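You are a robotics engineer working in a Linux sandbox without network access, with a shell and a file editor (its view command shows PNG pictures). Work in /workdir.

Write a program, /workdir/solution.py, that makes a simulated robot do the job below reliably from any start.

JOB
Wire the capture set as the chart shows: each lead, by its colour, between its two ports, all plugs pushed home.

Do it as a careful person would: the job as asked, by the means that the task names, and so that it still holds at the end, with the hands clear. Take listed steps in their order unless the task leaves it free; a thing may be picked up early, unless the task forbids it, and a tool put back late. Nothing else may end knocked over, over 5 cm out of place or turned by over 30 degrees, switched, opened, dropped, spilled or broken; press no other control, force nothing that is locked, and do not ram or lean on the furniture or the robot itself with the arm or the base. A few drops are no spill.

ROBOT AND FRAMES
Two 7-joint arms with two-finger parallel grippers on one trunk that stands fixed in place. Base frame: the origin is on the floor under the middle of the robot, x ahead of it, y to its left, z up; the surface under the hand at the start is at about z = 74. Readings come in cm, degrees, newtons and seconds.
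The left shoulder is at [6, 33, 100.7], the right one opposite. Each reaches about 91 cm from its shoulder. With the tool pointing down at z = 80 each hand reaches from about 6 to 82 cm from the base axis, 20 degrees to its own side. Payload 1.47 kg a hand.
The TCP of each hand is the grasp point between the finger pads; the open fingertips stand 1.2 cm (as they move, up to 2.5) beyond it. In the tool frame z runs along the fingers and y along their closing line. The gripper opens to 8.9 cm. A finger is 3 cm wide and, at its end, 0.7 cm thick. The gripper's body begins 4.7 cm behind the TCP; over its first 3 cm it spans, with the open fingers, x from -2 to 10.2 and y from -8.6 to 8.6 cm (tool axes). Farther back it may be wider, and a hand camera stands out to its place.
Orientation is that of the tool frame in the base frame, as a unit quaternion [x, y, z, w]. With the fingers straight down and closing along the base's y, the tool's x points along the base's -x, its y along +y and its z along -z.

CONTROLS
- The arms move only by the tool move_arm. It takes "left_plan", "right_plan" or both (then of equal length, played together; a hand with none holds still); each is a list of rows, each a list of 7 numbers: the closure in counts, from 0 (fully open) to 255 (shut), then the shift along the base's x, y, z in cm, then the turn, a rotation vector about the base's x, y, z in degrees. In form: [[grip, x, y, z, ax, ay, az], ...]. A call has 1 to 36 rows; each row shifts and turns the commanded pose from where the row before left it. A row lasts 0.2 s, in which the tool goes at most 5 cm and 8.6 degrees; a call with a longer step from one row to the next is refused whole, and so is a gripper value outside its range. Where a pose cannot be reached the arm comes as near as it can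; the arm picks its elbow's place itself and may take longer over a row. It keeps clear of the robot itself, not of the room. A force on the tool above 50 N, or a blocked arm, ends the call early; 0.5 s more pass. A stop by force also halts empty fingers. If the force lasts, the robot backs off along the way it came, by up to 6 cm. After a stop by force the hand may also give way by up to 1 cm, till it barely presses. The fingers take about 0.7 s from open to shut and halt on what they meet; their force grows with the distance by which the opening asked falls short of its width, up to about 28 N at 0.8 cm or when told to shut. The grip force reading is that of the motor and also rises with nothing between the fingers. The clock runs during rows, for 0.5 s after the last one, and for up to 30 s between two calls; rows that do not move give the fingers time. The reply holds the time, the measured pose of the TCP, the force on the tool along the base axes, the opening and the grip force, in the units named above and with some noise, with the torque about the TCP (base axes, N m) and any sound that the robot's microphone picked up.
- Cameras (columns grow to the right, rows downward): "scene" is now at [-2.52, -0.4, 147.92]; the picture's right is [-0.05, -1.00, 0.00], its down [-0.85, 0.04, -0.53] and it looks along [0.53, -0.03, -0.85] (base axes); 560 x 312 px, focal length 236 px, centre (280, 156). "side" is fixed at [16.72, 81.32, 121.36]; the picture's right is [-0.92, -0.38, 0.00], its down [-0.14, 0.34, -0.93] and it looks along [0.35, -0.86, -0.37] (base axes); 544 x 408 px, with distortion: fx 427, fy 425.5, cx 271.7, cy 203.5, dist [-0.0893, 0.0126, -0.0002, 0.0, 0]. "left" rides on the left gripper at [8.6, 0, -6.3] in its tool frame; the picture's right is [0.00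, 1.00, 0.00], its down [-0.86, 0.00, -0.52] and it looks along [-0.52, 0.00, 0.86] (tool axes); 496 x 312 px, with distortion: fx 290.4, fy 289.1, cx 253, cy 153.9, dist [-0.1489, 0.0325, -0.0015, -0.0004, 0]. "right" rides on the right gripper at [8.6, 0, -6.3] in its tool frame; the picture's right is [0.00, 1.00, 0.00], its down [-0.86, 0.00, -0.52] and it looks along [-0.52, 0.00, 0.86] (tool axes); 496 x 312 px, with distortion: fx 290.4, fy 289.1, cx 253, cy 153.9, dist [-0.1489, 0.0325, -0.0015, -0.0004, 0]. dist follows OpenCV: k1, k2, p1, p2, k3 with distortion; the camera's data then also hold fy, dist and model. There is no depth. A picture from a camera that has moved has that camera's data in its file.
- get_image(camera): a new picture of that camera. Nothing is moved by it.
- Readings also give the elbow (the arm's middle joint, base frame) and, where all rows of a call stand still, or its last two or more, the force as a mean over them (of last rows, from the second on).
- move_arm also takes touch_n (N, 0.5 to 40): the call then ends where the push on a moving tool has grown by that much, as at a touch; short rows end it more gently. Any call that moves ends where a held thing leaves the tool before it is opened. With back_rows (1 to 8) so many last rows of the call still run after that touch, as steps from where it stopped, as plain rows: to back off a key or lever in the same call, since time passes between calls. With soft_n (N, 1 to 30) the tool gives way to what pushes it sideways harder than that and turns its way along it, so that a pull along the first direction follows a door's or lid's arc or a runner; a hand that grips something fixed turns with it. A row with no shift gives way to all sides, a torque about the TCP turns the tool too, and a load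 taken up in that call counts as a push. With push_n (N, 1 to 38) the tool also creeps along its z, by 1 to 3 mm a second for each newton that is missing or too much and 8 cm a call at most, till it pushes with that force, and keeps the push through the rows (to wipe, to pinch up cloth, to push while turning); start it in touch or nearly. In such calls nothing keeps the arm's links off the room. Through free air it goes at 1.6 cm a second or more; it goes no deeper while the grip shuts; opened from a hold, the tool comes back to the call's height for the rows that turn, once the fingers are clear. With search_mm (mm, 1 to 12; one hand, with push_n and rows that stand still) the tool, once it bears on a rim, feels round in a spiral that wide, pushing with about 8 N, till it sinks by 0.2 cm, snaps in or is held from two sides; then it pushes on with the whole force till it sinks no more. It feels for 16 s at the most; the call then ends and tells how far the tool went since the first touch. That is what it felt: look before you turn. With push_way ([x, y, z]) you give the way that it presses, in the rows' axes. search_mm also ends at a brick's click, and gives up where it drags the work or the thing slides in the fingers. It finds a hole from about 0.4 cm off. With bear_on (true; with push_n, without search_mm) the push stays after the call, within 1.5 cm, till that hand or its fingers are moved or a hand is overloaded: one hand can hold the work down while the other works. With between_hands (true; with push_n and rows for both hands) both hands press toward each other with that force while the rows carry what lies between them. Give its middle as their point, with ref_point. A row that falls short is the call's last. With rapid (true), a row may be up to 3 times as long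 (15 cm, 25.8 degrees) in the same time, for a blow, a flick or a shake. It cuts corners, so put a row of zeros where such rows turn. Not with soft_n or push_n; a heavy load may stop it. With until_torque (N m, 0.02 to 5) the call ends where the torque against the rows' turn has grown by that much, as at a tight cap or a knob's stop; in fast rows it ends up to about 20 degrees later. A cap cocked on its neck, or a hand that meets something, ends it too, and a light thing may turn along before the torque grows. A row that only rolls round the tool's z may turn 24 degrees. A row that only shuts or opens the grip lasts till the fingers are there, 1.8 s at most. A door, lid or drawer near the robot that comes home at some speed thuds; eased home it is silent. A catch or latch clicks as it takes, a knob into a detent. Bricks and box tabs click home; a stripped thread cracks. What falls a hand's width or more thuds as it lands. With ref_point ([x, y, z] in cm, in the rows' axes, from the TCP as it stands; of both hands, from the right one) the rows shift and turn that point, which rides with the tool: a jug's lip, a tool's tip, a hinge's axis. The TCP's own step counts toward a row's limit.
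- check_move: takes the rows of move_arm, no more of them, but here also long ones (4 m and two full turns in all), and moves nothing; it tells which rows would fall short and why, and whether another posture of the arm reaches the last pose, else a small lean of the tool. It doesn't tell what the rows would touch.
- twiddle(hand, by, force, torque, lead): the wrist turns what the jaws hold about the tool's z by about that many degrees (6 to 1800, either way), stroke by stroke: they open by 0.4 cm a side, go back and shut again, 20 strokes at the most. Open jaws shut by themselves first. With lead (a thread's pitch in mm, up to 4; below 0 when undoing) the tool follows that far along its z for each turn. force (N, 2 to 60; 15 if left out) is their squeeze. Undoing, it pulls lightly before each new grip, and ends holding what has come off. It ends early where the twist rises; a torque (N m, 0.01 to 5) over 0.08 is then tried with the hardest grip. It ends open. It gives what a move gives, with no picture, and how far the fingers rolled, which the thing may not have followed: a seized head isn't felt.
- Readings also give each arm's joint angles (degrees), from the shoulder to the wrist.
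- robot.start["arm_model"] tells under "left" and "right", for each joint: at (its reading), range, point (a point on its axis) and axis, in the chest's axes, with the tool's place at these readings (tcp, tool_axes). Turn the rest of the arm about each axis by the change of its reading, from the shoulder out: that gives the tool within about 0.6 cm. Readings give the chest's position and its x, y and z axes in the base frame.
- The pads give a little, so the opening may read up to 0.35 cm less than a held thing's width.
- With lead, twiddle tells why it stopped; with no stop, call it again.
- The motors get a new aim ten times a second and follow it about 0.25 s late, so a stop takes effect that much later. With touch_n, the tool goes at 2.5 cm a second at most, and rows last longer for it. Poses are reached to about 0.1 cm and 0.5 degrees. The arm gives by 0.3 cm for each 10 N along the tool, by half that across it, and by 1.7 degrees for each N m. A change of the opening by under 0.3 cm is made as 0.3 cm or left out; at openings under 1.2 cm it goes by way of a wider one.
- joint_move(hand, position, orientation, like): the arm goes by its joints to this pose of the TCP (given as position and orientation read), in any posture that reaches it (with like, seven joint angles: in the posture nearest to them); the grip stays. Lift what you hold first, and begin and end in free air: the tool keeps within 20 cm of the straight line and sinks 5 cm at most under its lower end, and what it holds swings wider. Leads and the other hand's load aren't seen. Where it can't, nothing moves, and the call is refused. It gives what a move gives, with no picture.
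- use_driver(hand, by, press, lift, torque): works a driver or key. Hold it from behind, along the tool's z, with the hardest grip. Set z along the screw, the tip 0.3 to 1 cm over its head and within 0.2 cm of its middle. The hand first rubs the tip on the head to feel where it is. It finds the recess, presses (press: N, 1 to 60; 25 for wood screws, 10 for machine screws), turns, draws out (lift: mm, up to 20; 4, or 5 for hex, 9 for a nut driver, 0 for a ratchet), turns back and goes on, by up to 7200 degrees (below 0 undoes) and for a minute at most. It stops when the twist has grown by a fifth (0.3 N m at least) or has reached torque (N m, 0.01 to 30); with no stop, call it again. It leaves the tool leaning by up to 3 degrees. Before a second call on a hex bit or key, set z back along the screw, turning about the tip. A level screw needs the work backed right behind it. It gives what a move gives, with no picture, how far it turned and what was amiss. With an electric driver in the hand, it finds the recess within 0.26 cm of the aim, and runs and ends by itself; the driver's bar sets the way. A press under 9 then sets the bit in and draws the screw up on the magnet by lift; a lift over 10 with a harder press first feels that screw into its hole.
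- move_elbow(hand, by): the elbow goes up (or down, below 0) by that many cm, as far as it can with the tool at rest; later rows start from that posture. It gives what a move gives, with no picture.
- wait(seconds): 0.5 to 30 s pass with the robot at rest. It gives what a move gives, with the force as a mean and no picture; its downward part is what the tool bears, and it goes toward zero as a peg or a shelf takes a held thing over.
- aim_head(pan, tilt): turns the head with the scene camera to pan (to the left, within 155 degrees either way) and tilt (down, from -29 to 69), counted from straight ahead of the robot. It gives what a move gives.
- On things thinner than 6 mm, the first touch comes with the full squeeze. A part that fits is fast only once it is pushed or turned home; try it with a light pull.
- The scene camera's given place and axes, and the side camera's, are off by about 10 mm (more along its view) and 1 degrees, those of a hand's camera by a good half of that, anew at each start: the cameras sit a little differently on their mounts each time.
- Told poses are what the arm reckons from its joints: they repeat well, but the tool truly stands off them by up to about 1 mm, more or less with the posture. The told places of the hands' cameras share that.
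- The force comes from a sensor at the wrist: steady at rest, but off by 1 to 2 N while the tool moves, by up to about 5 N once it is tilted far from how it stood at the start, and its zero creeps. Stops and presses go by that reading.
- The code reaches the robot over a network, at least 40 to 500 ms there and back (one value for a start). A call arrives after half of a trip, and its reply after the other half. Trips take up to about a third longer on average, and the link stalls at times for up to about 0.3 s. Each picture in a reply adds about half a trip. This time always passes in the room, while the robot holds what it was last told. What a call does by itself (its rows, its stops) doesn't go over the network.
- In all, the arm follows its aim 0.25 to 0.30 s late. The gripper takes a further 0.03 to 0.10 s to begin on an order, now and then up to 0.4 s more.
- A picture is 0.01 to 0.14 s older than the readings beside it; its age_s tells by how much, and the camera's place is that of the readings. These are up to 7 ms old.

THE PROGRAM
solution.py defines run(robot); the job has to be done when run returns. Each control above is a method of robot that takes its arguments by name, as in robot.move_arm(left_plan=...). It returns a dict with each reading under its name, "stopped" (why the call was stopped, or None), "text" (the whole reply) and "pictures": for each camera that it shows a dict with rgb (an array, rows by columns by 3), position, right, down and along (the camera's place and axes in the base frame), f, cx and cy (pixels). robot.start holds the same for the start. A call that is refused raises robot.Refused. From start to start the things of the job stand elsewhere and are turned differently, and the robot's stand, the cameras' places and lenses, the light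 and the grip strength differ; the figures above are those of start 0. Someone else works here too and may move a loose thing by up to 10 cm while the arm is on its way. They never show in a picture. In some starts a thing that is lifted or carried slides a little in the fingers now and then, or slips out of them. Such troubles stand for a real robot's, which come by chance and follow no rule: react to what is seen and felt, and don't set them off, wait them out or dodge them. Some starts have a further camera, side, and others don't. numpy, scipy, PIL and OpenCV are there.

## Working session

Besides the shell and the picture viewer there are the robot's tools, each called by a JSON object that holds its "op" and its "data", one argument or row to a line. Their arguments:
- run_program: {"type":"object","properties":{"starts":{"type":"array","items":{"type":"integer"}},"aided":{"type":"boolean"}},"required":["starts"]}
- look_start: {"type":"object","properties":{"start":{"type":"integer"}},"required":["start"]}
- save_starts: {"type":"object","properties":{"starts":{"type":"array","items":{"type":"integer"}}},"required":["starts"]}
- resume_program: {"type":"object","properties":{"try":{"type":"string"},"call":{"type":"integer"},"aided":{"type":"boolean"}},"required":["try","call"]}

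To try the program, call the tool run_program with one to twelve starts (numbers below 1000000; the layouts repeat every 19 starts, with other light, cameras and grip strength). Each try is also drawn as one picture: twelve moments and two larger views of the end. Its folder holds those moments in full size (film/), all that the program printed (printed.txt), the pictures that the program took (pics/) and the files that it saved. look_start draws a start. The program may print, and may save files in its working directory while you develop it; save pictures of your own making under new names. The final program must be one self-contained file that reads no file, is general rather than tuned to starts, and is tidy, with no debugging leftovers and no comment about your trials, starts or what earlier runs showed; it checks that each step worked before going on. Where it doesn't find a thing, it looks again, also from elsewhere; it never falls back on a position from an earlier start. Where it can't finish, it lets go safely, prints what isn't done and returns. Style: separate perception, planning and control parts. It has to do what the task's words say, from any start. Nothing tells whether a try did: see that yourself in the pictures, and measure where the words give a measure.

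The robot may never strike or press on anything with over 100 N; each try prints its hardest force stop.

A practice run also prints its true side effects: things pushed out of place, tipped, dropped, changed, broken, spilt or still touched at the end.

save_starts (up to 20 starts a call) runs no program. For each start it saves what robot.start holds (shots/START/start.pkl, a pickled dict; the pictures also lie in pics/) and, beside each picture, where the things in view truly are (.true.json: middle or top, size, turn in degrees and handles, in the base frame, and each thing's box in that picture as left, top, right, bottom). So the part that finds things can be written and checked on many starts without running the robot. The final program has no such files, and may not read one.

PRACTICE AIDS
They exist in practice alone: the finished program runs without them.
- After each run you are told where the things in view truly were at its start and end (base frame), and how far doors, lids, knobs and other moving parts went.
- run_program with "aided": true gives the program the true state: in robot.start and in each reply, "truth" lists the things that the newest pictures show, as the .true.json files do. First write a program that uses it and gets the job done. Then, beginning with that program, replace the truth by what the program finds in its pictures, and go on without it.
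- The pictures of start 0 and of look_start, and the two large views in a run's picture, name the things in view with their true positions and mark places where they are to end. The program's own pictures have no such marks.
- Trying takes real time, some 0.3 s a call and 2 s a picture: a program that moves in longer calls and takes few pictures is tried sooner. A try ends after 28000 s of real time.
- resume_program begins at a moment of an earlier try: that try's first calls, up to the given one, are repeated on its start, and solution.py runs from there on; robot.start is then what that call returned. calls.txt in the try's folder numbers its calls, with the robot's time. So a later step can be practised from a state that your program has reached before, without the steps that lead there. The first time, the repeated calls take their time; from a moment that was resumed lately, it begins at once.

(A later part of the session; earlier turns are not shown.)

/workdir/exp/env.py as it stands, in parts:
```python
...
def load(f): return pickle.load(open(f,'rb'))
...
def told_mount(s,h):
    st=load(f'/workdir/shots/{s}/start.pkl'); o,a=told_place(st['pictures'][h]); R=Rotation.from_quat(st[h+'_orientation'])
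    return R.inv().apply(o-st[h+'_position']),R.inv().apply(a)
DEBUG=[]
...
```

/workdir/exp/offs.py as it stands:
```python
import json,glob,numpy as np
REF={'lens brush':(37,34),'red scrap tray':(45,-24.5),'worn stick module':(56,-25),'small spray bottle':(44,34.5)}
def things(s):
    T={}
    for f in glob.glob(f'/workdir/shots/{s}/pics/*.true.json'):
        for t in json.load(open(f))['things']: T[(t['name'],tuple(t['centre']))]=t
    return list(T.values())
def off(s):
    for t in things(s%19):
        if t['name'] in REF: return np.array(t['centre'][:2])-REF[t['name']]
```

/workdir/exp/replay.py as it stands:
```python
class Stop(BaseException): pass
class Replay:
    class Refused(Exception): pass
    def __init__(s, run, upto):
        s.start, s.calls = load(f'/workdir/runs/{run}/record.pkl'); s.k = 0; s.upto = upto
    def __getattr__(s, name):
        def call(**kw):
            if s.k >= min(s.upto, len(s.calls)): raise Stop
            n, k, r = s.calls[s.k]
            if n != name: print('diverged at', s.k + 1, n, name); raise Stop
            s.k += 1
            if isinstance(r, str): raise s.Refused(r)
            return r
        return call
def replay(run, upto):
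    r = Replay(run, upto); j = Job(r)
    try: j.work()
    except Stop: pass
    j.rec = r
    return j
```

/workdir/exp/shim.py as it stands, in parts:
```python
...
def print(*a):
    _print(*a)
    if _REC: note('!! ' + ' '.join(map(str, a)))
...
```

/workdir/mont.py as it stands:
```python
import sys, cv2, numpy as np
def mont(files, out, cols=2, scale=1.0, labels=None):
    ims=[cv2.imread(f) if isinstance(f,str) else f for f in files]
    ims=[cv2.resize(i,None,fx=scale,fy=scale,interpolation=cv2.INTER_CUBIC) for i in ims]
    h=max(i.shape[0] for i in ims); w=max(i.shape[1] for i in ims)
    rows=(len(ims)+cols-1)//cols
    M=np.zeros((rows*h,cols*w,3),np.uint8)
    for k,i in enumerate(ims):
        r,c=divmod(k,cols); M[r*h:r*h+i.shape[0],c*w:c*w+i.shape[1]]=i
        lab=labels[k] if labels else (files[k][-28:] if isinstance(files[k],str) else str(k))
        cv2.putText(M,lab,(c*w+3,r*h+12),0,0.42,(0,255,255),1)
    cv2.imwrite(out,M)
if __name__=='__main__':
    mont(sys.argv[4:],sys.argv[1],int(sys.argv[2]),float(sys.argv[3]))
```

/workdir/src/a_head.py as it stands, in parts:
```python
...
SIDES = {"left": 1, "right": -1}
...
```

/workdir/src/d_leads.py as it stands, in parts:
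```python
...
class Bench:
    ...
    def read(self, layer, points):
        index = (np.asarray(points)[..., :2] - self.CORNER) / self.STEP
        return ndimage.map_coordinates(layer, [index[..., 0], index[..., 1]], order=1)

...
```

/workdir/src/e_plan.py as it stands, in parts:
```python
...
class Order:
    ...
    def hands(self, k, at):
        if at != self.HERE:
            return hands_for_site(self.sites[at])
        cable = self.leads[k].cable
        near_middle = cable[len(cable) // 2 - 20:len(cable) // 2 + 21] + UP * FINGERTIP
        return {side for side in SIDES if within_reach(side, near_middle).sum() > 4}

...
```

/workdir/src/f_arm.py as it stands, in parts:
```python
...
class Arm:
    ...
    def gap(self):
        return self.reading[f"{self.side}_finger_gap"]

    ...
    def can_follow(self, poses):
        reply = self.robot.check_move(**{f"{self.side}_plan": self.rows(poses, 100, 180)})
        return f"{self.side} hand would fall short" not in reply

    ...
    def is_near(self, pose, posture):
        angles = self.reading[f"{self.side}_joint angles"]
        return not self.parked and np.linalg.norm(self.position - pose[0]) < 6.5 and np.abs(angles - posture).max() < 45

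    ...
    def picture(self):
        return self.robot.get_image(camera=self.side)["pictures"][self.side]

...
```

{"op": "run_program", "data": {
  "starts": [0,2,4,7,8,11,12,14],
  "aided": true
}}

```text
start 0: the program ran to its end; ended at 36 s after 24 calls; force stops 0; side effects: none; picture: runs/014_start0/film.png
truly, at the start (base frame, cm): orange lead middle [36.4, 4.2, 74.3]; orange plug middle [47.9, 4.0, 74.5], turned -103.0 degrees; orange plug middle [46.8, -0.7, 74.5], turned -103.0 degrees; blue lead middle [32.0, -12.0, 74.3]; blue plug middle [43.1, -8.8, 74.6], turned -86.0 degrees; blue plug middle [43.4, -13.5, 74.6], turned -86.0 degrees; yellow lead middle [33.7, 20.9, 74.3]; yellow plug middle [45.0, 23.3, 74.6], turned -90.0 degrees; yellow plug middle [45.0, 18.5, 74.6], turned -90.0 degrees; green lead middle [43.9, 14.5, 74.5]; green plug middle [52.0, 22.0, 74.6], turned -103.0 degrees; green plug middle [51.0, 17.3, 74.6], turned -101.0 degrees; lens brush middle [37.0, 34.0, 78.4], turned -90.0 degrees; small spray bottle middle [44.0, 34.5, 79.3], turned -90.0 degrees; red scrap tray middle [45.0, -24.5, 75.0], turned -90.0 degrees; worn stick module middle [56.0, -25.0, 76.0], turned -90.0 degrees
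truly, at the end (base frame, cm): orange lead middle [36.4, 4.2, 74.3]; orange plug middle [47.9, 4.0, 74.5], turned -103.0 degrees; orange plug middle [46.8, -0.7, 74.5], turned -103.0 degrees; blue lead middle [32.0, -12.0, 74.3]; blue plug middle [43.1, -8.8, 74.6], turned -86.0 degrees; blue plug middle [43.4, -13.5, 74.6], turned -86.0 degrees; yellow lead middle [33.7, 20.9, 74.3]; yellow plug middle [45.0, 23.3, 74.6], turned -90.0 degrees; yellow plug middle [45.0, 18.5, 74.6], turned -90.0 degrees; green lead middle [43.9, 14.5, 74.5]; green plug middle [52.0, 22.0, 74.6], turned -103.0 degrees; green plug middle [51.0, 17.3, 74.6], turned -101.0 degrees; lens brush middle [37.0, 34.0, 78.4], turned -90.0 degrees; small spray bottle middle [44.0, 34.5, 79.3], turned -90.0 degrees
rn_wiring(middle)
    ~~~~~~~~~~~~~~~~~^^^^^^^^
  File "solution.py", line 1255, in learn_wiring
    chart = read_chart(self.look_ahead(back, middle + aside, 31, 58).picture())
  File "solution.py", line 359, in read_chart
    middle = (u[upper].min() + u[upper].max()) / 2
              ~~~~~~~~~~~~^^
    return umr_minimum(a, axis, None, out, keepdims, initial, where)
ValueError: zero-size array to reduction operation minimum which has no identity

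end 36.2 24

start 2: the program ran to its end; ended at 1442 s after 617 calls; force stops 0; side effects: none; picture: runs/014_start2/film.png
truly, at the start (base frame, cm): orange lead middle [26.6, -4.3, 74.3]; orange plug middle [37.8, -6.9, 74.5], turned -115.0 degrees; orange plug middle [35.7, -11.2, 74.5], turned -115.0 degrees; blue lead middle [30.4, -26.8, 74.3]; blue plug middle [39.3, -19.5, 74.6], turned -62.0 degrees; blue plug middle [41.5, -23.7, 74.6], turned -62.0 degrees; yellow lead middle [28.7, 12.7, 74.3]; yellow plug middle [38.4, 19.0, 74.6], turned -69.0 degrees; yellow plug middle [40.1, 14.5, 74.6], turned -69.0 degrees; green lead middle [35.0, -6.5, 74.4]; green plug middle [46.5, -8.7, 74.6], turned -112.0 degrees; green plug middle [44.7, -13.2, 74.6], turned -112.0 degrees; worn stick module middle [51.0, -35.0, 76.0], turned -90.0 degrees; pink parts holder middle [51.0, -35.0, 74.5], turned -90.0 degrees; direction disc middle [46.6, -45.2, 77.7], turned -90.0 degrees; gamepad leaflet middle [72.4, -52.0, 87.3], turned -90.0 degrees
truly, at the end (base frame, cm): orange lead middle [37.9, 12.9, 75.9]; orange plug middle [48.9, 18.4, 77.2], turned -89.0 degrees; orange plug middle [48.9, 7.5, 77.3], turned -90.0 degrees; blue lead middle [37.9, 8.5, 75.8]; blue plug middle [48.8, 13.6, 77.2], turned -90.0 degrees; blue plug middle [48.9, 3.3, 77.2], turned -91.0 degrees; yellow lead middle [38.1, -7.8, 75.8]; yellow plug middle [48.9, -0.9, 77.2], turned -88.0 degrees; yellow plug middle [48.9, -14.3, 77.3], turned -90.0 degrees; green lead middle [38.8, -14.9, 75.7]; green plug middle [49.2, -5.1, 77.2], turned -90.0 degrees; green plug middle [49.2, -24.5, 77.2], turned -90.0 degrees
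Setback: the orange plug does not go home.
Setback: the orange plug does not go home.
Setback: the left hand did not get where it was sent: out of reach.
Setback: the yellow plug does not go home.
Setback: the orange plug does not go home.
Done: all plugs were seen home in their ports.
end 1441.7 617

start 4: the program ran to its end; ended at 343 s after 159 calls; force stops 0; side effects: none; picture: runs/014_start4/film.png
truly, at the start (base frame, cm): orange lead middle [32.5, 10.8, 74.3]; orange plug middle [43.5, 7.4, 74.5], turned -119.0 degrees; orange plug middle [41.2, 3.2, 74.5], turned -119.0 degrees; blue lead middle [36.3, -2.5, 74.3]; blue plug middle [47.1, 1.6, 74.6], turned -82.0 degrees; blue plug middle [47.8, -3.2, 74.6], turned -82.0 degrees; yellow lead middle [24.2, 26.0, 74.3]; yellow plug middle [35.8, 26.6, 74.6], turned -99.0 degrees; yellow plug middle [35.0, 21.9, 74.6], turned -99.0 degrees; green lead middle [35.7, 18.4, 74.6]; green plug middle [47.0, 21.3, 74.6], turned -87.0 degrees; green plug middle [47.2, 16.6, 74.6], turned -87.0 degrees; small spray bottle middle [39.0, 39.5, 79.3], turned -90.0 degrees; lens brush middle [32.0, 39.0, 78.4], turned -90.0 degrees; worn stick module middle [51.0, -20.0, 76.0], turned -90.0 degrees; red scrap tray middle [40.0, -19.5, 75.0], turned -90.0 degrees
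truly, at the end (base frame, cm): orange lead middle [28.6, -7.0, 74.3]; orange plug middle [39.4, -2.0, 74.5], turned -89.0 degrees; orange plug middle [40.0, -11.0, 74.5], turned -87.0 degrees; blue lead middle [25.9, -22.9, 74.3]; blue plug middle [31.5, -33.0, 74.6], turned 179.0 degrees; blue plug middle [23.0, -34.9, 74.6], turned -168.0 degrees; yellow lead middle [24.2, 26.0, 74.3]; yellow plug middle [35.8, 26.6, 74.6], turned -99.0 degrees; yellow plug middle [35.0, 21.9, 74.6], turned -99.0 degrees; green lead middle [35.7, 19.0, 74.6]; green plug middle [47.0, 21.3, 74.6], turned -88.0 degrees; green plug middle [47.2, 16.6, 74.6], turned -88.0 degrees
Setback: the right hand did not get where it was sent: stopped in row 28 (right hand): the arm was blocked (forearm on something outside); the commanded pose is now the measured one.
Setback: the right arm found no way: it found no way there; nothing moved.
Setback: the right hand did not get where it was sent: out of reach.
Setback: the right arm found no way: it found no way there; nothing moved.
Setback: the right arm found no way: it found no way there; nothing moved.
Setback: the right arm found no way: it found no way there; nothing moved.
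Not done: leads not wired: orange, yellow, green, blue.
end 342.8 159

start 7: the program ran to its end; ended at 1274 s after 566 calls; force stops 0; side effects: none; picture: runs/014_start7/film.png
truly, at the start (base frame, cm): orange lead middle [43.9, 3.7, 74.3]; orange plug middle [54.5, 8.4, 74.5], turned -78.0 degrees; orange plug middle [55.4, 3.7, 74.5], turned -78.0 degrees; blue lead middle [42.5, -6.6, 74.3]; blue plug middle [53.8, -4.5, 74.6], turned -92.0 degrees; blue plug middle [53.7, -9.3, 74.6], turned -92.0 degrees; yellow lead middle [33.3, 18.7, 74.3]; yellow plug middle [44.3, 22.2, 74.6], turned -85.0 degrees; yellow plug middle [44.7, 17.4, 74.6], turned -85.0 degrees; green lead middle [43.0, 20.2, 74.8]; green plug middle [54.1, 23.3, 74.6], turned -86.0 degrees; green plug middle [54.5, 18.5, 74.6], turned -86.0 degrees; lens brush middle [42.0, 39.0, 78.4], turned -90.0 degrees; red scrap tray middle [50.0, -19.5, 75.0], turned -90.0 degrees; small spray bottle middle [49.0, 39.5, 79.3], turned -90.0 degrees; worn stick module middle [61.0, -20.0, 76.0], turned -90.0 degrees
truly, at the end (base frame, cm): orange lead middle [48.0, 28.0, 75.8]; orange plug middle [58.9, 33.4, 77.3], turned -89.0 degrees; orange plug middle [58.9, 22.5, 77.2], turned -90.0 degrees; blue lead middle [47.7, 23.4, 75.7]; blue plug middle [58.7, 28.6, 77.1], turned -90.0 degrees; blue plug middle [58.9, 18.3, 77.2], turned -91.0 degrees; yellow lead middle [48.1, 7.5, 75.8]; yellow plug middle [58.9, 14.1, 77.3], turned -89.0 degrees; yellow plug middle [58.9, 0.7, 77.2], turned -91.0 degrees; green lead middle [48.5, 0.1, 76.2]; green plug middle [58.8, 9.9, 77.2], turned -90.0 degrees; green plug middle [59.2, -9.5, 77.2], turned -90.0 degrees
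Setback: the arm cannot follow the whole carry.
Setback: the arm cannot follow the whole carry.
Setback: no hand reaches both the orange plug and its port.
Setback: the green plug does not go home.
Setback: the blue plug does not go home.
Setback: no arm reaches that place.
Setback: no arm reaches that place.
Setback: no arm reaches that place.
Setback: no arm reaches that place.
Not done: not every plug was seen to be home.
end 1274.3 566

start 8: the program ran to its end; ended at 1189 s after 550 calls; force stops 0; side effects: none; picture: runs/014_start8/film.png
truly, at the start (base frame, cm): orange lead middle [35.4, -1.8, 74.4]; orange plug middle [46.1, -6.1, 74.5], turned -124.0 degrees; orange plug middle [43.4, -10.1, 74.5], turned -125.0 degrees; blue lead middle [26.1, -12.9, 74.3]; blue plug middle [37.5, -14.8, 74.6], turned -111.0 degrees; blue plug middle [35.7, -19.2, 74.6], turned -111.0 degrees; yellow lead middle [32.2, 13.0, 74.5]; yellow plug middle [43.2, 17.3, 74.6], turned -79.0 degrees; yellow plug middle [43.5, 12.5, 74.6], turned -79.0 degrees; green lead middle [28.7, 6.3, 74.4]; green plug middle [40.2, 5.3, 74.6], turned -109.0 degrees; green plug middle [39.4, 0.5, 74.6], turned -103.0 degrees; small spray bottle middle [39.0, 24.5, 79.3], turned -90.0 degrees; lens brush middle [32.0, 24.0, 78.4], turned -90.0 degrees; caddy middle [54.5, 37.2, 75.4], turned -90.0 degrees; red scrap tray middle [40.0, -34.5, 75.0], turned -90.0 degrees
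truly, at the end (base frame, cm): orange lead middle [38.0, 13.6, 75.7]; orange plug middle [48.9, 18.4, 77.2], turned -89.0 degrees; orange plug middle [48.9, 7.6, 77.2], turned -93.0 degrees; blue lead middle [37.9, 8.6, 76.0]; blue plug middle [48.9, 13.6, 77.3], turned -90.0 degrees; blue plug middle [48.9, 3.3, 77.3], turned -90.0 degrees; yellow lead middle [37.9, -8.1, 76.2]; yellow plug middle [48.5, -14.2, 77.1], turned 87.0 degrees; yellow plug middle [48.5, -1.0, 77.2], turned 94.0 degrees; green lead middle [38.6, -14.8, 75.9]; green plug middle [48.9, -5.1, 77.2], turned -90.0 degrees; green plug middle [49.2, -24.5, 77.2], turned -90.0 degrees
Setback: the lead has been moved.
Setback: there is no steady place to take the cable.
Setback: the yellow plug does not go home.
Setback: the left hand did not get where it was sent: out of reach.
Setback: the green plug does not go home.
Setback: the right hand did not get where it was sent: out of reach.
Setback: the right hand did not get where it was sent: out of reach.
Setback: the right hand did not get where it was sent: out of reach.
Setback: the right hand did not get where it was sent: out of reach.
Not done: not every plug was seen to be home.
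end 1188.7 550

start 11: the program ran to its end; ended at 439 s after 256 calls; force stops 0; side effects: none; picture: runs/014_start11/film.png
truly, at the start (base frame, cm): orange lead middle [37.5, -7.5, 74.3]; orange plug middle [48.8, -9.6, 74.5], turned -113.0 degrees; orange plug middle [46.9, -14.0, 74.5], turned -113.0 degrees; blue lead middle [43.1, -28.2, 74.3]; blue plug middle [54.6, -27.1, 74.6], turned -96.0 degrees; blue plug middle [54.0, -31.8, 74.6], turned -96.0 degrees; yellow lead middle [34.6, 3.2, 74.3]; yellow plug middle [45.2, 7.8, 74.6], turned -79.0 degrees; yellow plug middle [46.1, 3.1, 74.6], turned -79.0 degrees; green lead middle [51.0, -9.8, 74.7]; green plug middle [55.1, -12.8, 74.6], turned -82.0 degrees; green plug middle [55.8, -17.6, 74.6], turned -82.0 degrees; lens brush middle [42.0, 19.0, 78.4], turned -90.0 degrees; small spray bottle middle [49.0, 19.5, 79.3], turned -90.0 degrees; red scrap tray middle [50.0, -39.5, 75.0], turned -90.0 degrees; direction disc middle [56.6, -50.2, 77.7], turned -90.0 degrees
truly, at the end (base frame, cm): orange lead middle [38.5, 6.7, 74.4]; orange plug middle [49.2, 11.6, 74.5], turned -90.0 degrees; orange plug middle [50.3, 2.4, 74.6], turned -90.0 degrees; blue lead middle [47.9, 3.6, 75.9]; blue plug middle [58.8, 8.6, 77.3], turned -91.0 degrees; blue plug middle [58.9, -1.7, 77.3], turned -90.0 degrees; yellow lead middle [37.0, -43.0, 74.3]; yellow plug middle [41.4, -53.6, 74.6], turned 176.0 degrees; yellow plug middle [32.9, -54.8, 74.6], turned -178.0 degrees; green lead middle [52.0, -20.8, 75.3]; green plug middle [56.1, -14.8, 74.6], turned 11.0 degrees; green plug middle [59.2, -29.5, 77.2], turned -90.0 degrees
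Setback: the right arm found no way: it found no way there; nothing moved.
Setback: the fingers met something beside the plug.
Setback: the fingers met something beside the plug.
Setback: the fingers met something beside the plug.
Setback: the fingers met something beside the plug.
Setback: the fingers met something beside the plug.
Not done: leads not wired: orange, yellow, green.
end 438.7 256

start 12: the program ran to its end; ended at 394 s after 212 calls; force stops 0; side effects: none; picture: runs/014_start12/film.png
truly, at the start (base frame, cm): orange lead middle [34.1, -1.6, 74.4]; orange plug middle [43.0, 4.1, 74.5], turned -77.0 degrees; orange plug middle [46.2, 0.6, 74.5], turned -74.0 degrees; blue lead middle [33.5, -6.9, 74.4]; blue plug middle [44.7, -10.2, 74.6], turned -122.0 degrees; blue plug middle [42.2, -14.4, 74.6], turned -117.0 degrees; yellow lead middle [33.3, 17.3, 74.3]; yellow plug middle [43.7, 22.7, 74.6], turned -71.0 degrees; yellow plug middle [44.5, 18.5, 74.6], turned -74.0 degrees; green lead middle [32.6, 11.7, 74.4]; green plug middle [44.2, 11.2, 74.6], turned -102.0 degrees; green plug middle [43.7, 8.3, 74.6], turned -97.0 degrees; small spray bottle middle [39.0, 34.5, 79.3], turned -90.0 degrees; lens brush middle [32.0, 34.0, 78.4], turned -90.0 degrees; red scrap tray middle [40.0, -24.5, 75.0], turned -90.0 degrees; caddy middle [54.5, 47.2, 75.4], turned -90.0 degrees
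truly, at the end (base frame, cm): orange lead middle [26.8, -28.3, 75.4]; orange plug middle [24.6, -38.9, 74.5], turned 5.0 degrees; orange plug middle [30.6, -37.5, 75.2], turned 6.0 degrees; blue lead middle [26.5, -41.0, 74.3]; blue plug middle [22.6, -29.8, 74.6], turned -4.0 degrees; blue plug middle [30.8, -29.7, 74.6], turned 0.0 degrees; yellow lead middle [33.3, 17.3, 74.3]; yellow plug middle [43.7, 22.7, 74.6], turned -71.0 degrees; yellow plug middle [44.5, 18.5, 74.6], turned -74.0 degrees; green lead middle [32.6, 11.7, 74.4]; green plug middle [44.2, 11.2, 74.6], turned -102.0 degrees; green plug middle [43.7, 8.3, 74.6], turned -97.0 degrees
Setback: the lead has been moved.
Setback: the fingers did not get the cable alone.
Setback: the left arm found no way: it found no way there; nothing moved.
Setback: the left arm found no way: it found no way there; nothing moved.
Setback: the left arm found no way: it found no way there; nothing moved.
Setback: the left arm found no way: it found no way there; nothing moved.
Setback: the left arm found no way: it found no way there; nothing moved.
Not done: leads not wired: orange, yellow, green, blue.
end 394.1 212

start 14: the program ran to its end; ended at 1747 s after 745 calls; force stops 0; side effects: none; picture: runs/014_start14/film.png
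truly, at the start (base frame, cm): orange lead middle [31.2, -7.7, 74.4]; orange plug middle [42.7, -3.6, 74.5], turned -84.0 degrees; orange plug middle [41.9, -8.7, 74.6], turned -76.0 degrees; blue lead middle [32.3, -11.0, 74.3]; blue plug middle [43.4, -14.3, 74.6], turned -117.0 degrees; blue plug middle [40.9, -18.7, 74.6], turned -122.0 degrees; yellow lead middle [30.7, 13.2, 74.3]; yellow plug middle [39.3, 20.9, 74.6], turned -60.0 degrees; yellow plug middle [41.7, 16.7, 74.6], turned -60.0 degrees; green lead middle [37.5, 11.7, 75.0]; green plug middle [47.8, 16.0, 74.6], turned -114.0 degrees; green plug middle [45.8, 11.7, 74.6], turned -114.0 degrees; lens brush middle [32.0, 29.0, 78.4], turned -90.0 degrees; small spray bottle middle [39.0, 29.5, 79.3], turned -90.0 degrees; red scrap tray middle [40.0, -29.5, 75.0], turned -90.0 degrees; worn stick module middle [51.0, -30.0, 76.0], turned -90.0 degrees
truly, at the end (base frame, cm): orange lead middle [37.9, 18.1, 75.8]; orange plug middle [48.9, 23.4, 77.2], turned -89.0 degrees; orange plug middle [48.9, 12.5, 77.2], turned -91.0 degrees; blue lead middle [37.9, 13.5, 76.0]; blue plug middle [48.9, 18.6, 77.3], turned -90.0 degrees; blue plug middle [48.9, 8.4, 77.3], turned -91.0 degrees; yellow lead middle [38.1, -2.6, 75.6]; yellow plug middle [48.9, 4.1, 77.2], turned -90.0 degrees; yellow plug middle [48.9, -9.2, 77.2], turned -92.0 degrees; green lead middle [41.6, -9.1, 76.1]; green plug middle [49.2, -0.1, 77.2], turned 91.0 degrees; green plug middle [49.2, -19.5, 77.2], turned 89.0 degrees
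Setback: the orange plug is not in its port.
Setback: the right hand did not get where it was sent: out of reach.
Setback: the yellow plug does not go home.
Setback: no loose lead is to be seen.
Setback: the fingers did not get the cable alone.
Setback: the fingers did not get the cable alone.
Setback: the fingers did not get the cable alone.
Setback: the left hand did not get where it was sent: out of reach.
Done: all plugs were seen home in their ports.
end 1746.6 745
```

```bash
cd /workdir && cat > exp/calls.py <<'E'
exec(open('/workdir/exp/env.py').read())
run,a,b=sys.argv[1],int(sys.argv[2]),int(sys.argv[3])
st,calls=load(f'/workdir/runs/{run}/record.pkl')
r1=lambda v:' '.join('%.1f'%x for x in v); r0=lambda v:' '.join('%.0f'%x for x in v)
def eul(q):
    R=Rotation.from_quat(q)*Rotation.from_quat([0,1,0,0]).inv(); p,x,y=R.as_euler('yxz',degrees=True); return 'yaw %.0f pitch %.0f roll %.0f'%(y,-p,x)
for i in range(a-1,min(b,len(calls))):
    n,k,r=calls[i]
    if n=='get_image': print(i+1,'img',k['camera']); continue
    h=k.get('hand') or ('left' if 'left_plan' in k else 'right')
    if isinstance(r,str): print(i+1,n,h,r1(k['position']),eul(k['orientation']),'like',r0(k['like']),'REF',r[:60]); continue
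    if n=='check_move': print(i+1,'check',r['text'][-260:].replace('\n',' ')); continue
    print(i+1,n[0],h[0],len(k.get(h+'_plan',[])),r1(r[h+'_position']),eul(r[h+'_orientation']),'g %.2f'%r[h+'_finger_gap'],'| j',r0(r[h+'_joint angles']),'| e',r0(r[h+'_elbow']),('like '+r0(k['like'])) if 'like' in k else '',(r['stopped'] or '')[14:75])
E
tail -12 runs/014_start4/notes.txt | cut -c1-170; grep -n STOP -B4 runs/014_start4/notes.txt | cut -c1-200; python3 mont.py v/a.png 3 1.0 $(ls runs/014_start0/p00*.jpg | tail -1) runs/014_start2/p0018.jpg runs/014_start4/film/11*
```

```text
 142  307.9 !! Setback: the right arm found no way: it found no way there; nothing moved.
 147  318.0 survey o:[[39, -2, 0], [39, -11, 0]] y:[[35, 27, -6], [35, 22, -12]] g:[[47, 16, 0], [47, 21, 6]] b:[[23, -35, -78], [32, -33, -90]]
 147  318.0 13.41 2591 ((1, 7), (1, -2), (0, 7), (2, 0), (0, 10), (0, -2), (3, 10), (3, -2), (2, 4), (2, -2))
 147  318.0 == CARRY yellow -> [22.08  6.45] 0.0
 148  318.0 REFUSED joint_move it found no way there; nothing moved
 148  318.0 !! Setback: the right arm found no way: it found no way there; nothing moved.
 155  330.3 survey o:[[39, -2, 0], [39, -11, 0]] y:[[35, 27, -6], [35, 22, -12]] g:[[47, 16, 0], [47, 21, 6]] b:[[23, -35, -78], [32, -33, -90]]
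 155  330.3 14.21 2706 ((1, 7), (1, -2), (0, 7), (2, 0), (0, 10), (0, -2), (3, 10), (3, -2), (2, 4), (2, -2))
 155  330.3 == CARRY yellow -> [22.08  6.45] 0.0
 156  330.3 REFUSED joint_move it found no way there; nothing moved
 156  330.3 !! Setback: the right arm found no way: it found no way there; nothing moved.
 159  342.8 !! Not done: leads not wired: orange, yellow, green, blue.
5-  60  112.9 == CARRY blue -> [ 26.58 -16.55] -90
6-  64  122.7 pinch right [29.07 -3.67 74.22] 97.97 2.20 0.00 -0.14 262.03
7-  68  131.5 down [0.04 0.02 0.08]
8-  70  133.9 gap 0.32
9:  72  143.9 STOP stopped in row 28 (right hand): the arm was blocked (forearm on something outside); the commanded pose is now the measured one
10:  74  146.7 STOP stopped in row 3 (right hand): the arm was blocked; the commanded pose is now the measured one
```

View /workdir/v/a.png

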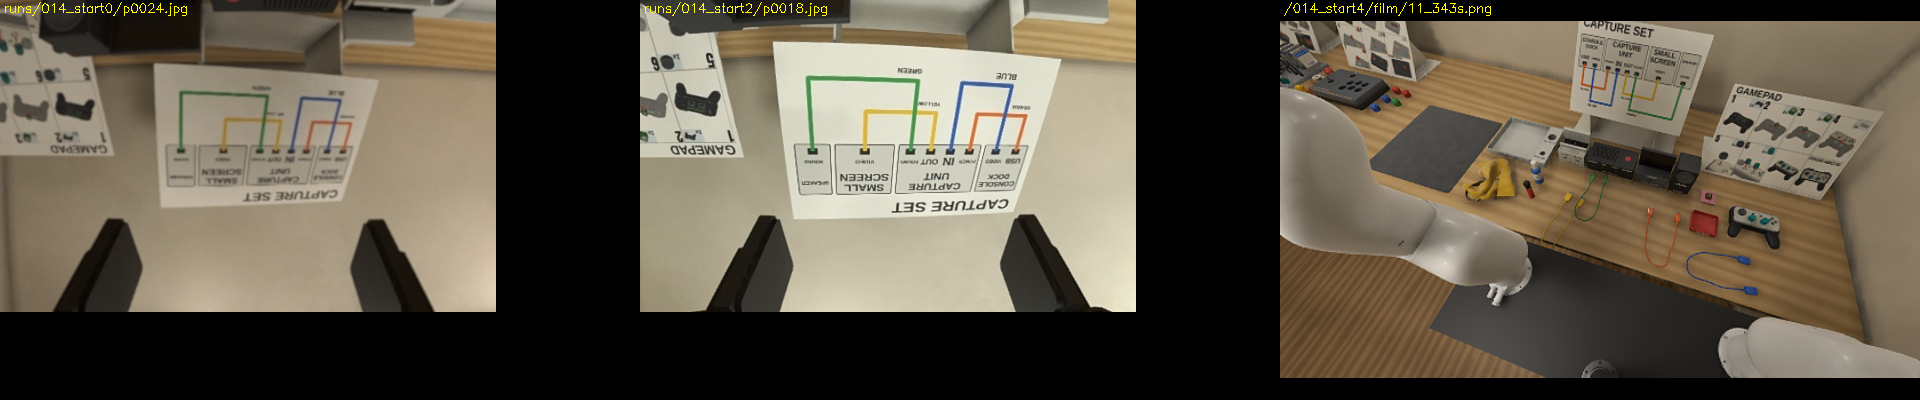

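```bash
cd /workdir && python3 exp/calls.py 014_start4 61 84 | grep -v img | cut -c1-200; python3 exp/calls.py 014_start4 138 148| grep -v img | cut -c1-200; python3 - <<'E'
import pickle
st,c=pickle.load(open('/workdir/runs/014_start4/record.pkl','rb')); print(st['arm_model']['right']['range'])
E
```

```text
61 m r 2 30.7 21.7 92.9 yaw -180 pitch -31 roll 0 g 8.87 | j 84 22 -11 101 -32 53 93 | e 8 -18 126  
62 j r 0 29.1 -3.7 92.9 yaw 98 pitch 0 roll 0 g 8.87 | j 67 -17 -15 140 -5 56 138 | e 6 -37 130 like 68 -17 -15 140 -5 56 138 
63 m r 4 29.1 -3.6 84.4 yaw 98 pitch -0 roll -0 g 8.87 | j 66 -7 -14 147 -3 40 136 | e 8 -32 130  
65 check every row is in reach
66 m r 2 29.1 -3.6 84.5 yaw 98 pitch -0 roll -0 g 2.20 | j 66 -7 -14 147 -3 40 136 | e 8 -32 130  
67 m r 3 29.1 -3.7 79.0 yaw 98 pitch -0 roll 0 g 2.20 | j 66 2 -14 149 1 29 133 | e 10 -28 130  
68 m r 11 29.1 -3.6 76.5 yaw 98 pitch -0 roll 0 g 2.20 | j 65 7 -13 149 3 24 131 | e 11 -26 129   11 (right hand): the force on the tool changed by as much as
69 m r 1 29.1 -3.6 76.6 yaw 98 pitch -0 roll -0 g 2.20 | j 66 7 -13 149 3 25 132 | e 11 -26 129  
70 m r 2 29.1 -3.6 76.6 yaw 98 pitch -0 roll 0 g 0.32 | j 66 7 -13 149 3 25 132 | e 11 -26 129  
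71 m r 15 40.0 -2.0 102.0 yaw 98 pitch -0 roll 0 g 0.29 | j 58 -4 -15 112 -1 71 125 | e 9 -31 130  
72 m r 36 30.5 -24.4 101.9 yaw -75 pitch 0 roll -0 g 0.29 | j 79 -61 -37 142 -32 93 -48 | e 4 -57 118   28 (right hand): the arm was blocked (forearm on something o
73 m r 4 30.5 -24.4 101.9 yaw -75 pitch 0 roll -0 g 0.29 | j 79 -61 -37 142 -32 93 -48 | e 4 -57 118  
74 m r 23 30.5 -24.3 101.8 yaw -73 pitch 1 roll -0 g 0.23 | j 79 -61 -37 142 -32 93 -50 | e 5 -57 118   3 (right hand): the arm was blocked; the commanded pose is n
75 m r 36 29.7 -13.2 88.2 yaw 20 pitch -0 roll -1 g 0.20 | j 113 -64 -66 150 -56 79 -114 | e 20 -54 116  
76 m r 30 29.1 -3.8 76.8 yaw 98 pitch -1 roll 0 g 0.17 | j 144 -68 -94 142 -78 72 -174 | e 31 -45 111  
77 m r 1 29.1 -3.8 76.8 yaw 98 pitch -1 roll 0 g 0.17 | j 144 -68 -94 142 -78 72 -174 | e 31 -45 111  
78 m r 2 29.1 -3.8 76.8 yaw 98 pitch -1 roll 0 g 1.16 | j 144 -68 -94 142 -78 72 -174 | e 31 -45 111  
79 m r 9 29.1 -3.9 92.9 yaw 98 pitch -0 roll -0 g 1.16 | j 144 -76 -66 134 -63 97 -175 | e 31 -45 110  
80 j r 0 27.5 -3.7 105.9 yaw -180 pitch -34 roll -0 g 1.16 | j 87 -35 -11 140 -42 72 90 | e 6 -46 128 like 92 -36 -15 139 -44 74 92 
81 m r 2 27.5 -3.7 105.9 yaw -180 pitch -34 roll -0 g 0.00 | j 87 -35 -11 140 -42 72 90 | e 6 -46 128  
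83 m r 2 27.5 -3.7 105.9 yaw -180 pitch -34 roll -0 g 8.87 | j 87 -35 -11 140 -42 72 90 | e 6 -46 128  
138 m r 2 27.4 17.7 105.8 yaw -180 pitch -34 roll -0 g 0.00 | j 99 7 -21 101 -33 68 90 | e 6 -24 129  
140 m r 2 27.4 17.7 105.8 yaw -180 pitch -34 roll -0 g 8.87 | j 99 7 -21 101 -33 68 90 | e 6 -24 129  
142 joint_move right 17.1 26.5 92.9 yaw -94 pitch -0 roll 0 like 91 29 -15 85 8 67 -11 REF it found no way there; nothing moved
143 m r 1 27.4 17.7 105.8 yaw -180 pitch -34 roll -0 g 8.87 | j 99 7 -21 101 -33 68 90 | e 6 -24 129  
144 m r 1 27.4 17.7 105.8 yaw -180 pitch -34 roll -0 g 8.87 | j 99 7 -21 101 -33 68 90 | e 6 -24 129  
146 m r 2 27.4 17.7 105.8 yaw -180 pitch -34 roll -0 g 0.00 | j 99 7 -21 101 -33 68 90 | e 6 -24 129  
148 joint_move right 17.1 26.5 92.9 yaw -94 pitch -0 roll 0 like 91 29 -15 85 8 67 -11 REF it found no way there; nothing moved
[[-175.0, 175.0], [-116.0, 118.0], [-175.0, 175.0], [-3.0, 181.0], [-175.0, 175.0], [-95.0, 178.0], [-175.0, 175.0]]
```

```bash
cd /workdir && for s in 2 7 8 11 12 14; do echo "start $s"; grep -E "REFUSED|out of reach|cannot follow|reaches" runs/014_start$s/notes.txt | awk '{print $1}' | uniq | head -4 | while read n; do grep -B3 -E "^ *$n .*!!" runs/014_start$s/notes.txt | grep "==" | tail -1 | cut -c1-70; python3 exp/calls.py 014_start$s $((n-1)) $n | grep -v img | cut -c1-330; done; done
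```

```text
start 2
359 m l 2 47.1 -24.5 79.7 yaw -1 pitch 15 roll 1 g 1.99 | j 58 53 -0 68 -16 52 -114 | e 20 10 114  
360 m l 3 47.3 -23.9 82.5 yaw 1 pitch 15 roll 2 g 1.99 | j 58 51 -0 67 -16 56 -113 | e 20 11 115  
start 7
  60  107.5 == CARRY green -> [ 36.54 -12.6 ] -90
66 check right hand would fall short: row 4 (row 4: the arm is stretched; short by 0.7 cm and 0.0 degrees; another posture of the arm reaches the last pose)
  72  135.9 == CARRY green -> [ 36.54 -12.6 ] -90
76 check right hand would fall short: row 4 (row 4: the arm is stretched; short by 0.5 cm and 0.0 degrees; another posture of the arm reaches the last pose)
 243  513.5 == PLUG orange [48.7 31.6] 0 -> 33.3
242 m l 2 37.4 17.7 105.8 yaw -180 pitch -34 roll -0 g 8.88 | j 54 -50 -13 151 -39 57 59 | e -4 49 124  
 557 1263.0 == INSPECT
556 m l 1 56.5 28.5 87.8 yaw 0 pitch 15 roll -0 g 2.88 | j -8 6 14 132 -5 28 -170 | e 14 33 129  
557 m l 3 56.5 28.6 92.8 yaw 0 pitch 15 roll -0 g 2.88 | j -9 0 14 128 -2 36 -173 | e 11 32 130  
start 8
392 m l 2 47.2 -0.9 79.6 yaw 0 pitch 13 roll -1 g 2.89 | j 40 21 1 123 -20 26 -121 | e 18 23 126  
393 m l 3 47.2 -1.1 83.3 yaw -0 pitch 16 roll -1 g 2.89 | j 41 16 1 124 -22 28 -120 | e 16 24 127  
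516 m r 2 47.4 18.5 79.7 yaw -0 pitch 14 roll -0 g 2.48 | j 56 43 -3 87 -14 44 -116 | e 19 -13 119  
517 m r 3 47.4 18.9 83.6 yaw -0 pitch 16 roll 0 g 2.48 | j 57 39 -3 87 -15 46 -115 | e 19 -14 120  
526 m r 2 47.4 18.5 79.8 yaw 1 pitch 15 roll -1 g 2.48 | j 55 43 -0 86 -18 45 -114 | e 20 -14 119  
527 m r 3 47.6 17.9 82.5 yaw -0 pitch 16 roll -0 g 2.48 | j 54 39 -0 88 -18 45 -114 | e 19 -15 120  
536 m r 2 47.4 18.3 79.7 yaw 1 pitch 14 roll 2 g 2.48 | j 51 42 3 89 -20 41 -113 | e 20 -15 119  
537 m r 3 47.7 17.9 82.8 yaw -0 pitch 16 roll 1 g 2.48 | j 52 38 3 89 -20 44 -113 | e 20 -15 120  
start 11
 146  262.6 == CARRY green -> [ 32.02 -23.47] 0.0
147 j l 0 26.9 42.1 135.9 yaw 70 pitch -0 roll 0 g 8.89 | j 4 -16 -16 58 -6 137 -125 | e 3 35 130 like 3 -16 -15 58 -6 137 -125 
148 joint_move right 51.3 -4.3 92.9 yaw -115 pitch -0 roll 0 like 46 15 -15 105 4 61 -36 REF it found no way there; nothing moved
start 12
179 joint_move left 26.5 -38.2 92.9 yaw 180 pitch -31 roll 0 like 88 69 -23 23 -9 83 81 REF it found no way there; nothing moved
188 joint_move left 26.5 -38.1 92.9 yaw 180 pitch -31 roll 0 like 88 69 -22 23 -11 83 81 REF it found no way there; nothing moved
194 joint_move left 26.6 -38.0 92.9 yaw 180 pitch -31 roll 0 like 87 69 -21 23 -11 83 81 REF it found no way there; nothing moved
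202 joint_move left 26.5 -38.1 92.9 yaw 180 pitch -31 roll 0 like 88 69 -22 23 -10 83 81 REF it found no way there; nothing moved
start 14
276 m r 2 46.9 18.6 79.6 yaw 1 pitch 14 roll 1 g 2.88 | j 52 42 2 88 -18 42 -114 | e 20 -14 119  
277 m r 3 47.0 18.6 83.2 yaw -0 pitch 16 roll 1 g 2.88 | j 54 38 1 89 -19 44 -112 | e 19 -15 121  
582 m l 2 47.1 -19.6 79.8 yaw -0 pitch 14 roll 3 g 2.00 | j 54 45 2 81 -20 49 -113 | e 20 13 118  
583 m l 3 47.3 -19.2 82.6 yaw 0 pitch 15 roll -0 g 2.00 | j 53 40 3 86 -19 46 -113 | e 20 14 120  
```

```bash
cd /workdir && cat > exp/pushes.py <<'E'
exec(open('/workdir/exp/env.py').read())
for run in sys.argv[1:]:
    st,calls=load(f'/workdir/runs/{run}/record.pkl'); print(run)
    notes=[l.split(None,2) for l in open(f'/workdir/runs/{run}/notes.txt')]
    for i,(n,k,r) in enumerate(calls):
        if n=='move_arm' and 'push_n' in k:
            h='left' if 'left_plan' in k else 'right'; b=[c[2] for c in calls[:i] if c[0]=='move_arm'][-1]
            d=np.array(r[h+'_position'])-b[h+'_position']; nx=calls[i+1][2]; e=np.array(nx[h+'_position'])-r[h+'_position']
            seat=next((x[2].split()[1] for x in notes if len(x)==3 and x[0].isdigit() and int(x[0])>i and x[2].startswith('seat')),'')
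            print(i+1,h[0],'y%.0f'%r[h+'_position'][1],'s%d'%k.get('search_mm',0),'g%.1f'%r[h+'_finger_gap'],'d',' '.join('%.2f'%v for v in d),'t%.0f'%(r['clock']-b['clock']),r.get('heard') or '-','F',*np.round(r[h+'_contact_force']).astype(int),'M',*np.round(r[h+'_moment'],1),'out',seat,(r['stopped'] or '').split('): ')[-1][:14])
E
python3 exp/pushes.py 014_start2 014_start14
```

```text
014_start2
131 l y14 s5 g2.1 d 1.68 -0.05 0.15 t7 - F -2 0 0 M 0.2 -0.2 -0.0 out 0.20 it sank and be
139 l y14 s2 g2.1 d 0.58 0.00 0.31 t8 snap F -1 0 -1 M -0.0 -0.1 0.0 out 0.06 it sank and be
160 l y3 s5 g2.1 d 1.46 -0.07 0.31 t9 - F -2 0 -1 M -0.2 -0.2 0.0 out 0.29 it sank and be
168 l y3 s2 g2.1 d 0.18 -0.05 0.00 t17 - F -10 -1 5 M -0.2 -0.0 -0.1 out 0.16 
176 l y3 s2 g2.1 d 0.29 -0.04 0.07 t3 snap F -1 0 0 M -0.1 -0.1 -0.0 out 0.03 it sank and be
237 l y18 s5 g1.7 d 1.32 0.00 0.32 t8 - F -2 1 0 M -0.1 -0.1 -0.0 out 0.69 it sank and be
245 l y18 s2 g1.7 d 0.31 0.04 -0.01 t17 - F -10 0 4 M -0.0 0.1 -0.0 out 0.57 
253 l y18 s2 g1.7 d 0.14 0.01 -0.01 t17 - F -9 -2 4 M -0.0 0.1 -0.1 out 0.57 
261 l y18 s2 g1.7 d 0.19 0.02 0.01 t17 - F -10 1 3 M 0.0 0.1 0.0 out 0.50 
283 l y7 s5 g1.7 d 1.43 -0.05 0.22 t7 - F -2 1 0 M 0.1 -0.1 0.0 out 0.78 it sank and be
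291 l y8 s2 g1.7 d 0.28 0.05 -0.04 t17 - F -6 -2 0 M -0.1 0.1 -0.1 out 0.60 
299 l y8 s2 g1.7 d 0.15 0.03 -0.02 t17 - F -10 2 3 M 0.0 0.1 0.0 out 0.55 
307 l y7 s2 g1.7 d 0.13 -0.08 -0.04 t18 - F -11 -2 5 M -0.2 0.1 -0.1 out 0.58 
329 l y-5 s5 g1.2 d 2.04 -0.04 -0.18 t4 snap F -1 0 0 M -0.0 -0.1 -0.0 out 0.06 it sank and be
350 l y-25 s5 g1.2 d 1.62 -0.11 -0.08 t4 - F -2 0 -1 M -0.0 -0.0 -0.0 out 0.53 it sank and be
358 l y-24 s2 g1.2 d 0.10 0.02 0.01 t17 - F -7 -4 2 M -0.1 0.0 -0.1 out -0.03 
399 r y-1 s5 g2.1 d 1.57 0.13 0.05 t4 snap F -2 0 -1 M 0.1 -0.1 0.0 out -0.03 it sank and be
420 r y-14 s5 g2.1 d 1.65 -0.10 0.24 t8 - F -2 -2 0 M 0.2 -0.2 -0.1 out 0.59 it sank and be
428 r y-14 s2 g2.1 d 0.24 0.03 -0.02 t17 - F -7 2 0 M 0.1 0.1 0.1 out 0.49 
436 r y-14 s2 g2.1 d 0.10 -0.03 -0.03 t17 - F -8 -2 2 M -0.1 0.1 -0.0 out 0.44 
444 r y-14 s2 g2.1 d 0.05 0.08 0.03 t17 - F -9 1 5 M 0.2 -0.0 0.0 out 0.39 
458 r y18 s2 g1.7 d 0.13 0.07 -0.05 t18 - F -6 0 -2 M 0.1 0.0 0.0 out 0.46 
466 r y18 s2 g1.7 d 0.13 0.03 -0.03 t17 - F -10 -2 5 M -0.1 0.0 -0.1 out 0.47 
474 r y18 s2 g1.7 d 0.05 -0.03 -0.06 t17 - F -9 -3 3 M -0.1 0.1 -0.1 out 0.46 
486 r y19 s2 g1.7 d 0.23 0.07 0.20 t18 - F -10 -1 1 M 0.1 0.1 0.0 out 0.41 
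494 r y18 s2 g1.7 d 0.06 -0.01 0.01 t17 - F -10 -1 3 M 0.0 0.1 0.0 out 0.41 
502 r y19 s2 g1.7 d 0.94 0.19 0.21 t15 snap F -2 -1 0 M 0.1 -0.1 0.0 out 0.01 it sank and be
516 r y8 s2 g1.7 d 0.11 0.05 -0.04 t18 - F -7 -1 0 M 0.0 0.1 0.0 out 0.46 
524 r y8 s2 g1.7 d 0.17 0.02 0.03 t17 - F -8 2 1 M 0.1 0.2 0.1 out 0.30 
532 r y8 s2 g1.7 d 0.80 0.15 0.27 t10 snap F 0 0 0 M 0.1 -0.1 0.0 out -0.04 it sank and be
553 r y-14 s2 g2.1 d 0.10 -0.01 0.01 t17 - F -10 -7 7 M -0.2 0.0 -0.2 out 0.34 
561 r y-14 s2 g2.1 d 0.73 0.02 0.44 t6 snap F -2 -1 0 M 0.1 -0.1 -0.0 out -0.06 it sank and be
574 r y-24 s2 g1.2 d 0.11 -0.02 0.02 t17 - F -9 2 2 M 0.2 0.1 0.1 out 0.26 
582 r y-25 s2 g1.2 d 0.61 -0.05 0.12 t18 snap F 0 -1 0 M 0.0 -0.1 -0.1 out -0.07 it sank and be
014_start14
139 r y23 s5 g1.7 d 1.35 0.03 0.45 t10 - F -3 -2 1 M -0.2 -0.2 -0.0 out 0.91 it sank and be
181 r y23 s5 g1.7 d 1.89 -0.04 0.40 t14 - F -3 -2 1 M 0.1 -0.2 -0.1 out 0.42 it sank and be
189 r y24 s2 g1.7 d 0.46 0.12 0.25 t13 snap F -1 -2 0 M 0.1 -0.2 -0.0 out 0.28 it sank and be
210 r y12 s5 g1.7 d 1.13 0.02 0.04 t7 snap F 2 1 -2 M 0.1 -0.1 0.0 out 0.28 it sank and be
251 r y19 s5 g2.1 d 1.26 -0.07 0.35 t9 - F -1 1 -2 M -0.1 -0.2 0.1 out 0.81 it sank and be
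259 r y19 s2 g2.1 d 0.15 0.05 -0.02 t18 - F -10 -3 4 M 0.2 0.1 -0.0 out 0.75 
267 r y19 s2 g2.1 d 0.05 0.05 0.03 t18 - F -12 -4 6 M 0.1 0.0 -0.1 out 0.71 
275 r y19 s2 g2.1 d 0.07 -0.04 -0.06 t18 - F -8 -4 -4 M 0.0 0.3 -0.1 out 0.23 
295 r y8 s5 g2.1 d 1.47 -0.07 0.16 t8 snap F -3 0 1 M 0.0 -0.1 -0.0 out 0.23 it sank and be
336 r y4 s5 g2.1 d 1.16 -0.01 0.33 t8 - F -2 -1 0 M 0.2 -0.2 -0.0 out 0.83 it sank and be
344 r y4 s2 g2.1 d 0.15 -0.05 -0.01 t18 - F -10 -1 4 M -0.0 0.1 0.0 out 0.76 
352 r y4 s2 g2.1 d 0.09 0.02 -0.03 t18 - F -10 -4 6 M 0.1 0.0 -0.1 out 0.73 
360 r y4 s2 g2.1 d 0.06 0.01 -0.03 t18 - F -7 -2 1 M 0.1 0.1 -0.0 out 0.70 
382 r y-9 s5 g2.1 d 1.33 -0.05 0.15 t6 snap F -2 0 0 M 0.1 -0.1 0.0 out 0.22 it sank and be
573 l y-20 s5 g1.2 d 1.43 -0.19 0.03 t13 - F -1 1 0 M -0.1 0.0 -0.1 out 0.69 it sank and be
581 l y-20 s2 g1.2 d 0.29 -0.08 -0.01 t18 - F -8 0 3 M -0.1 0.1 -0.0 out 0.24 
601 l y-0 s5 g1.2 d 1.98 0.01 -0.09 t4 - F -1 0 -1 M -0.1 -0.1 0.0 out 0.24 it sank and be
609 l y-0 s2 g1.2 d 0.32 -0.06 0.08 t3 snap F 0 1 0 M -0.1 -0.0 0.0 out 0.09 it sank and be
625 l y19 s2 g2.1 d 0.06 -0.01 0.22 t18 - F -7 1 5 M -0.0 0.0 -0.0 out 0.42 
633 l y19 s2 g2.1 d 0.08 -0.01 0.01 t18 - F -7 -3 4 M -0.2 0.1 -0.1 out 0.41 
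641 l y19 s2 g2.1 d 0.54 0.01 0.17 t14 snap F -1 1 1 M -0.1 -0.0 -0.0 out 0.09 it sank and be
657 l y4 s2 g2.1 d 0.10 -0.07 0.05 t18 - F -6 2 -3 M -0.0 0.3 0.0 out 0.54 
665 l y4 s2 g2.1 d 0.17 -0.08 -0.01 t18 - F -9 2 4 M -0.0 0.1 0.0 out 0.42 
673 l y4 s2 g2.1 d 0.51 -0.05 0.23 t12 snap F -1 0 0 M -0.1 -0.1 -0.0 out 0.06 it sank and be
694 l y-19 s2 g1.2 d 0.05 0.03 0.02 t18 - F -8 -2 4 M -0.1 0.0 -0.1 out 0.41 
702 l y-20 s2 g1.2 d 0.09 -0.06 0.02 t18 - F -7 -2 2 M -0.1 0.1 -0.1 out 0.39 
710 l y-20 s2 g1.2 d 0.50 -0.07 0.19 t7 snap F -2 0 0 M -0.0 -0.2 0.1 out 0.08 it sank and be
```

```bash
cd /workdir && python3 - <<'E'
exec(open('/workdir/exp/env.py').read())
for run in ['010_start1','010_start11']+['014_start%d'%s for s in (2,7,8,11,14)]:
    st,calls=load(f'runs/{run}/record.pkl')
    print(run,[(h[0],r[h+'_grasp_force']) for n,k,r in calls if n=='move_arm' and 'push_n' in k for h in SIDES if h+'_plan' in k][:5])
E
grep -E "PLUG|face|fit" runs/014_start14/notes.txt | head -8 | cut -c1-150; grep -E "PLUG|face|fit" runs/014_start2/notes.txt | head -9 | cut -c1-150; grep -n "PITCH\|pitch" exp/proto.py | head -8
cat > /tmp/s.py <<'E'
exec(open('/workdir/exp/env.py').read()); exec(open('/workdir/exp/replay.py').read())
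for run in sys.argv[1:]:
    run,n=run.split(':'); j=replay(run,int(n)); s=j.scene
    pickle.dump(dict(m=[(a.mount_error,a.bench_chroma) for a in s.hands.arms],face=s.face,h=s.bench.height,row=[(p.place,p.is_round) for p in s.row]),open(f'exp/state_{run}.pkl','wb')); print(j.rec.k,[a.mount_error is not None for a in s.hands.arms])
E
python3 /tmp/s.py 014_start14:140 014_start2:140 014_start7:140 014_start8:140 | tail -8
```

```text
010_start1 [('l', 28.5), ('r', 27.9), ('l', 28.4), ('r', 28.0)]
010_start11 [('r', 28.1), ('r', 28.0), ('r', 28.2), ('r', 27.8)]
014_start2 [('l', 27.9), ('l', 27.9), ('l', 28.0), ('l', 27.8), ('l', 27.5)]
014_start7 [('l', 27.2), ('l', 26.6), ('l', 26.7), ('l', 27.1), ('r', 27.0)]
014_start8 [('r', 27.4), ('r', 28.0), ('l', 27.7), ('l', 27.3), ('r', 28.4)]
014_start11 [('r', 27.6), ('l', 27.4), ('r', 28.4)]
014_start14 [('r', 27.7), ('r', 28.0), ('r', 27.7), ('r', 28.1), ('r', 27.9)]
  46   81.7 face 50.05 table 73.93 z 77.22 y [ 23.44  18.64  12.49   8.34   4.09  -0.11  -9.26 -19.51]
 128  283.3 == PLUG orange [40.8 13.8] -6 -> 23.4
 132  294.5 fit right [40.9  13.73 74.48] -8.40 0.03 [ 0.1  -0.07  0.  ]
 170  377.7 == PLUG orange [40.5 16.4] -6 -> 23.4
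 174  388.4 fit right [40.55 16.39 74.48] -6.08 0.03 [ 0.05 -0.01  0.  ]
 199  454.1 == PLUG orange [39.27  8.87] -48 -> 12.5
 203  463.5 fit right [39.51  8.65 74.48] -47.23 0.04 [ 0.24 -0.22  0.  ]
 240  545.1 == PLUG blue [39.4  7. ] 0 -> 18.6
  51   83.8 face 49.98 table 73.91 z 77.24 y [ 18.4  13.6   7.5   3.3  -0.9  -5.1 -14.3 -24.5]
 120  233.2 == PLUG blue [39.  11.8] -6 -> 13.6
 124  244.3 fit left [39.17 11.46 74.51] -6.02 0.01 [ 0.17 -0.34  0.  ]
 149  294.6 == PLUG blue [40.4  2.8] -36 -> 3.3
 153  304.9 fit left [40.45  2.73 74.51] -36.04 0.01 [ 0.05 -0.07  0.  ]
 226  464.5 == PLUG orange [38.5  9. ] -6 -> 18.4
 230  474.4 fit left [38.82  8.86 74.46] -6.03 0.01 [ 0.32 -0.14  0.  ]
 272  591.5 == PLUG orange [39.4 -1.2] -36 -> 7.5
 276  601.7 fit left [39.57 -1.35 74.46] -37.94 0.03 [ 0.17 -0.15  0.  ]
140 [True, True]
140 [True, True]
Setback: the arm cannot follow the whole carry.
Setback: the arm cannot follow the whole carry.
140 [True, True]
Setback: the lead has been moved.
Setback: there is no steady place to take the cable.
140 [True, True]
```

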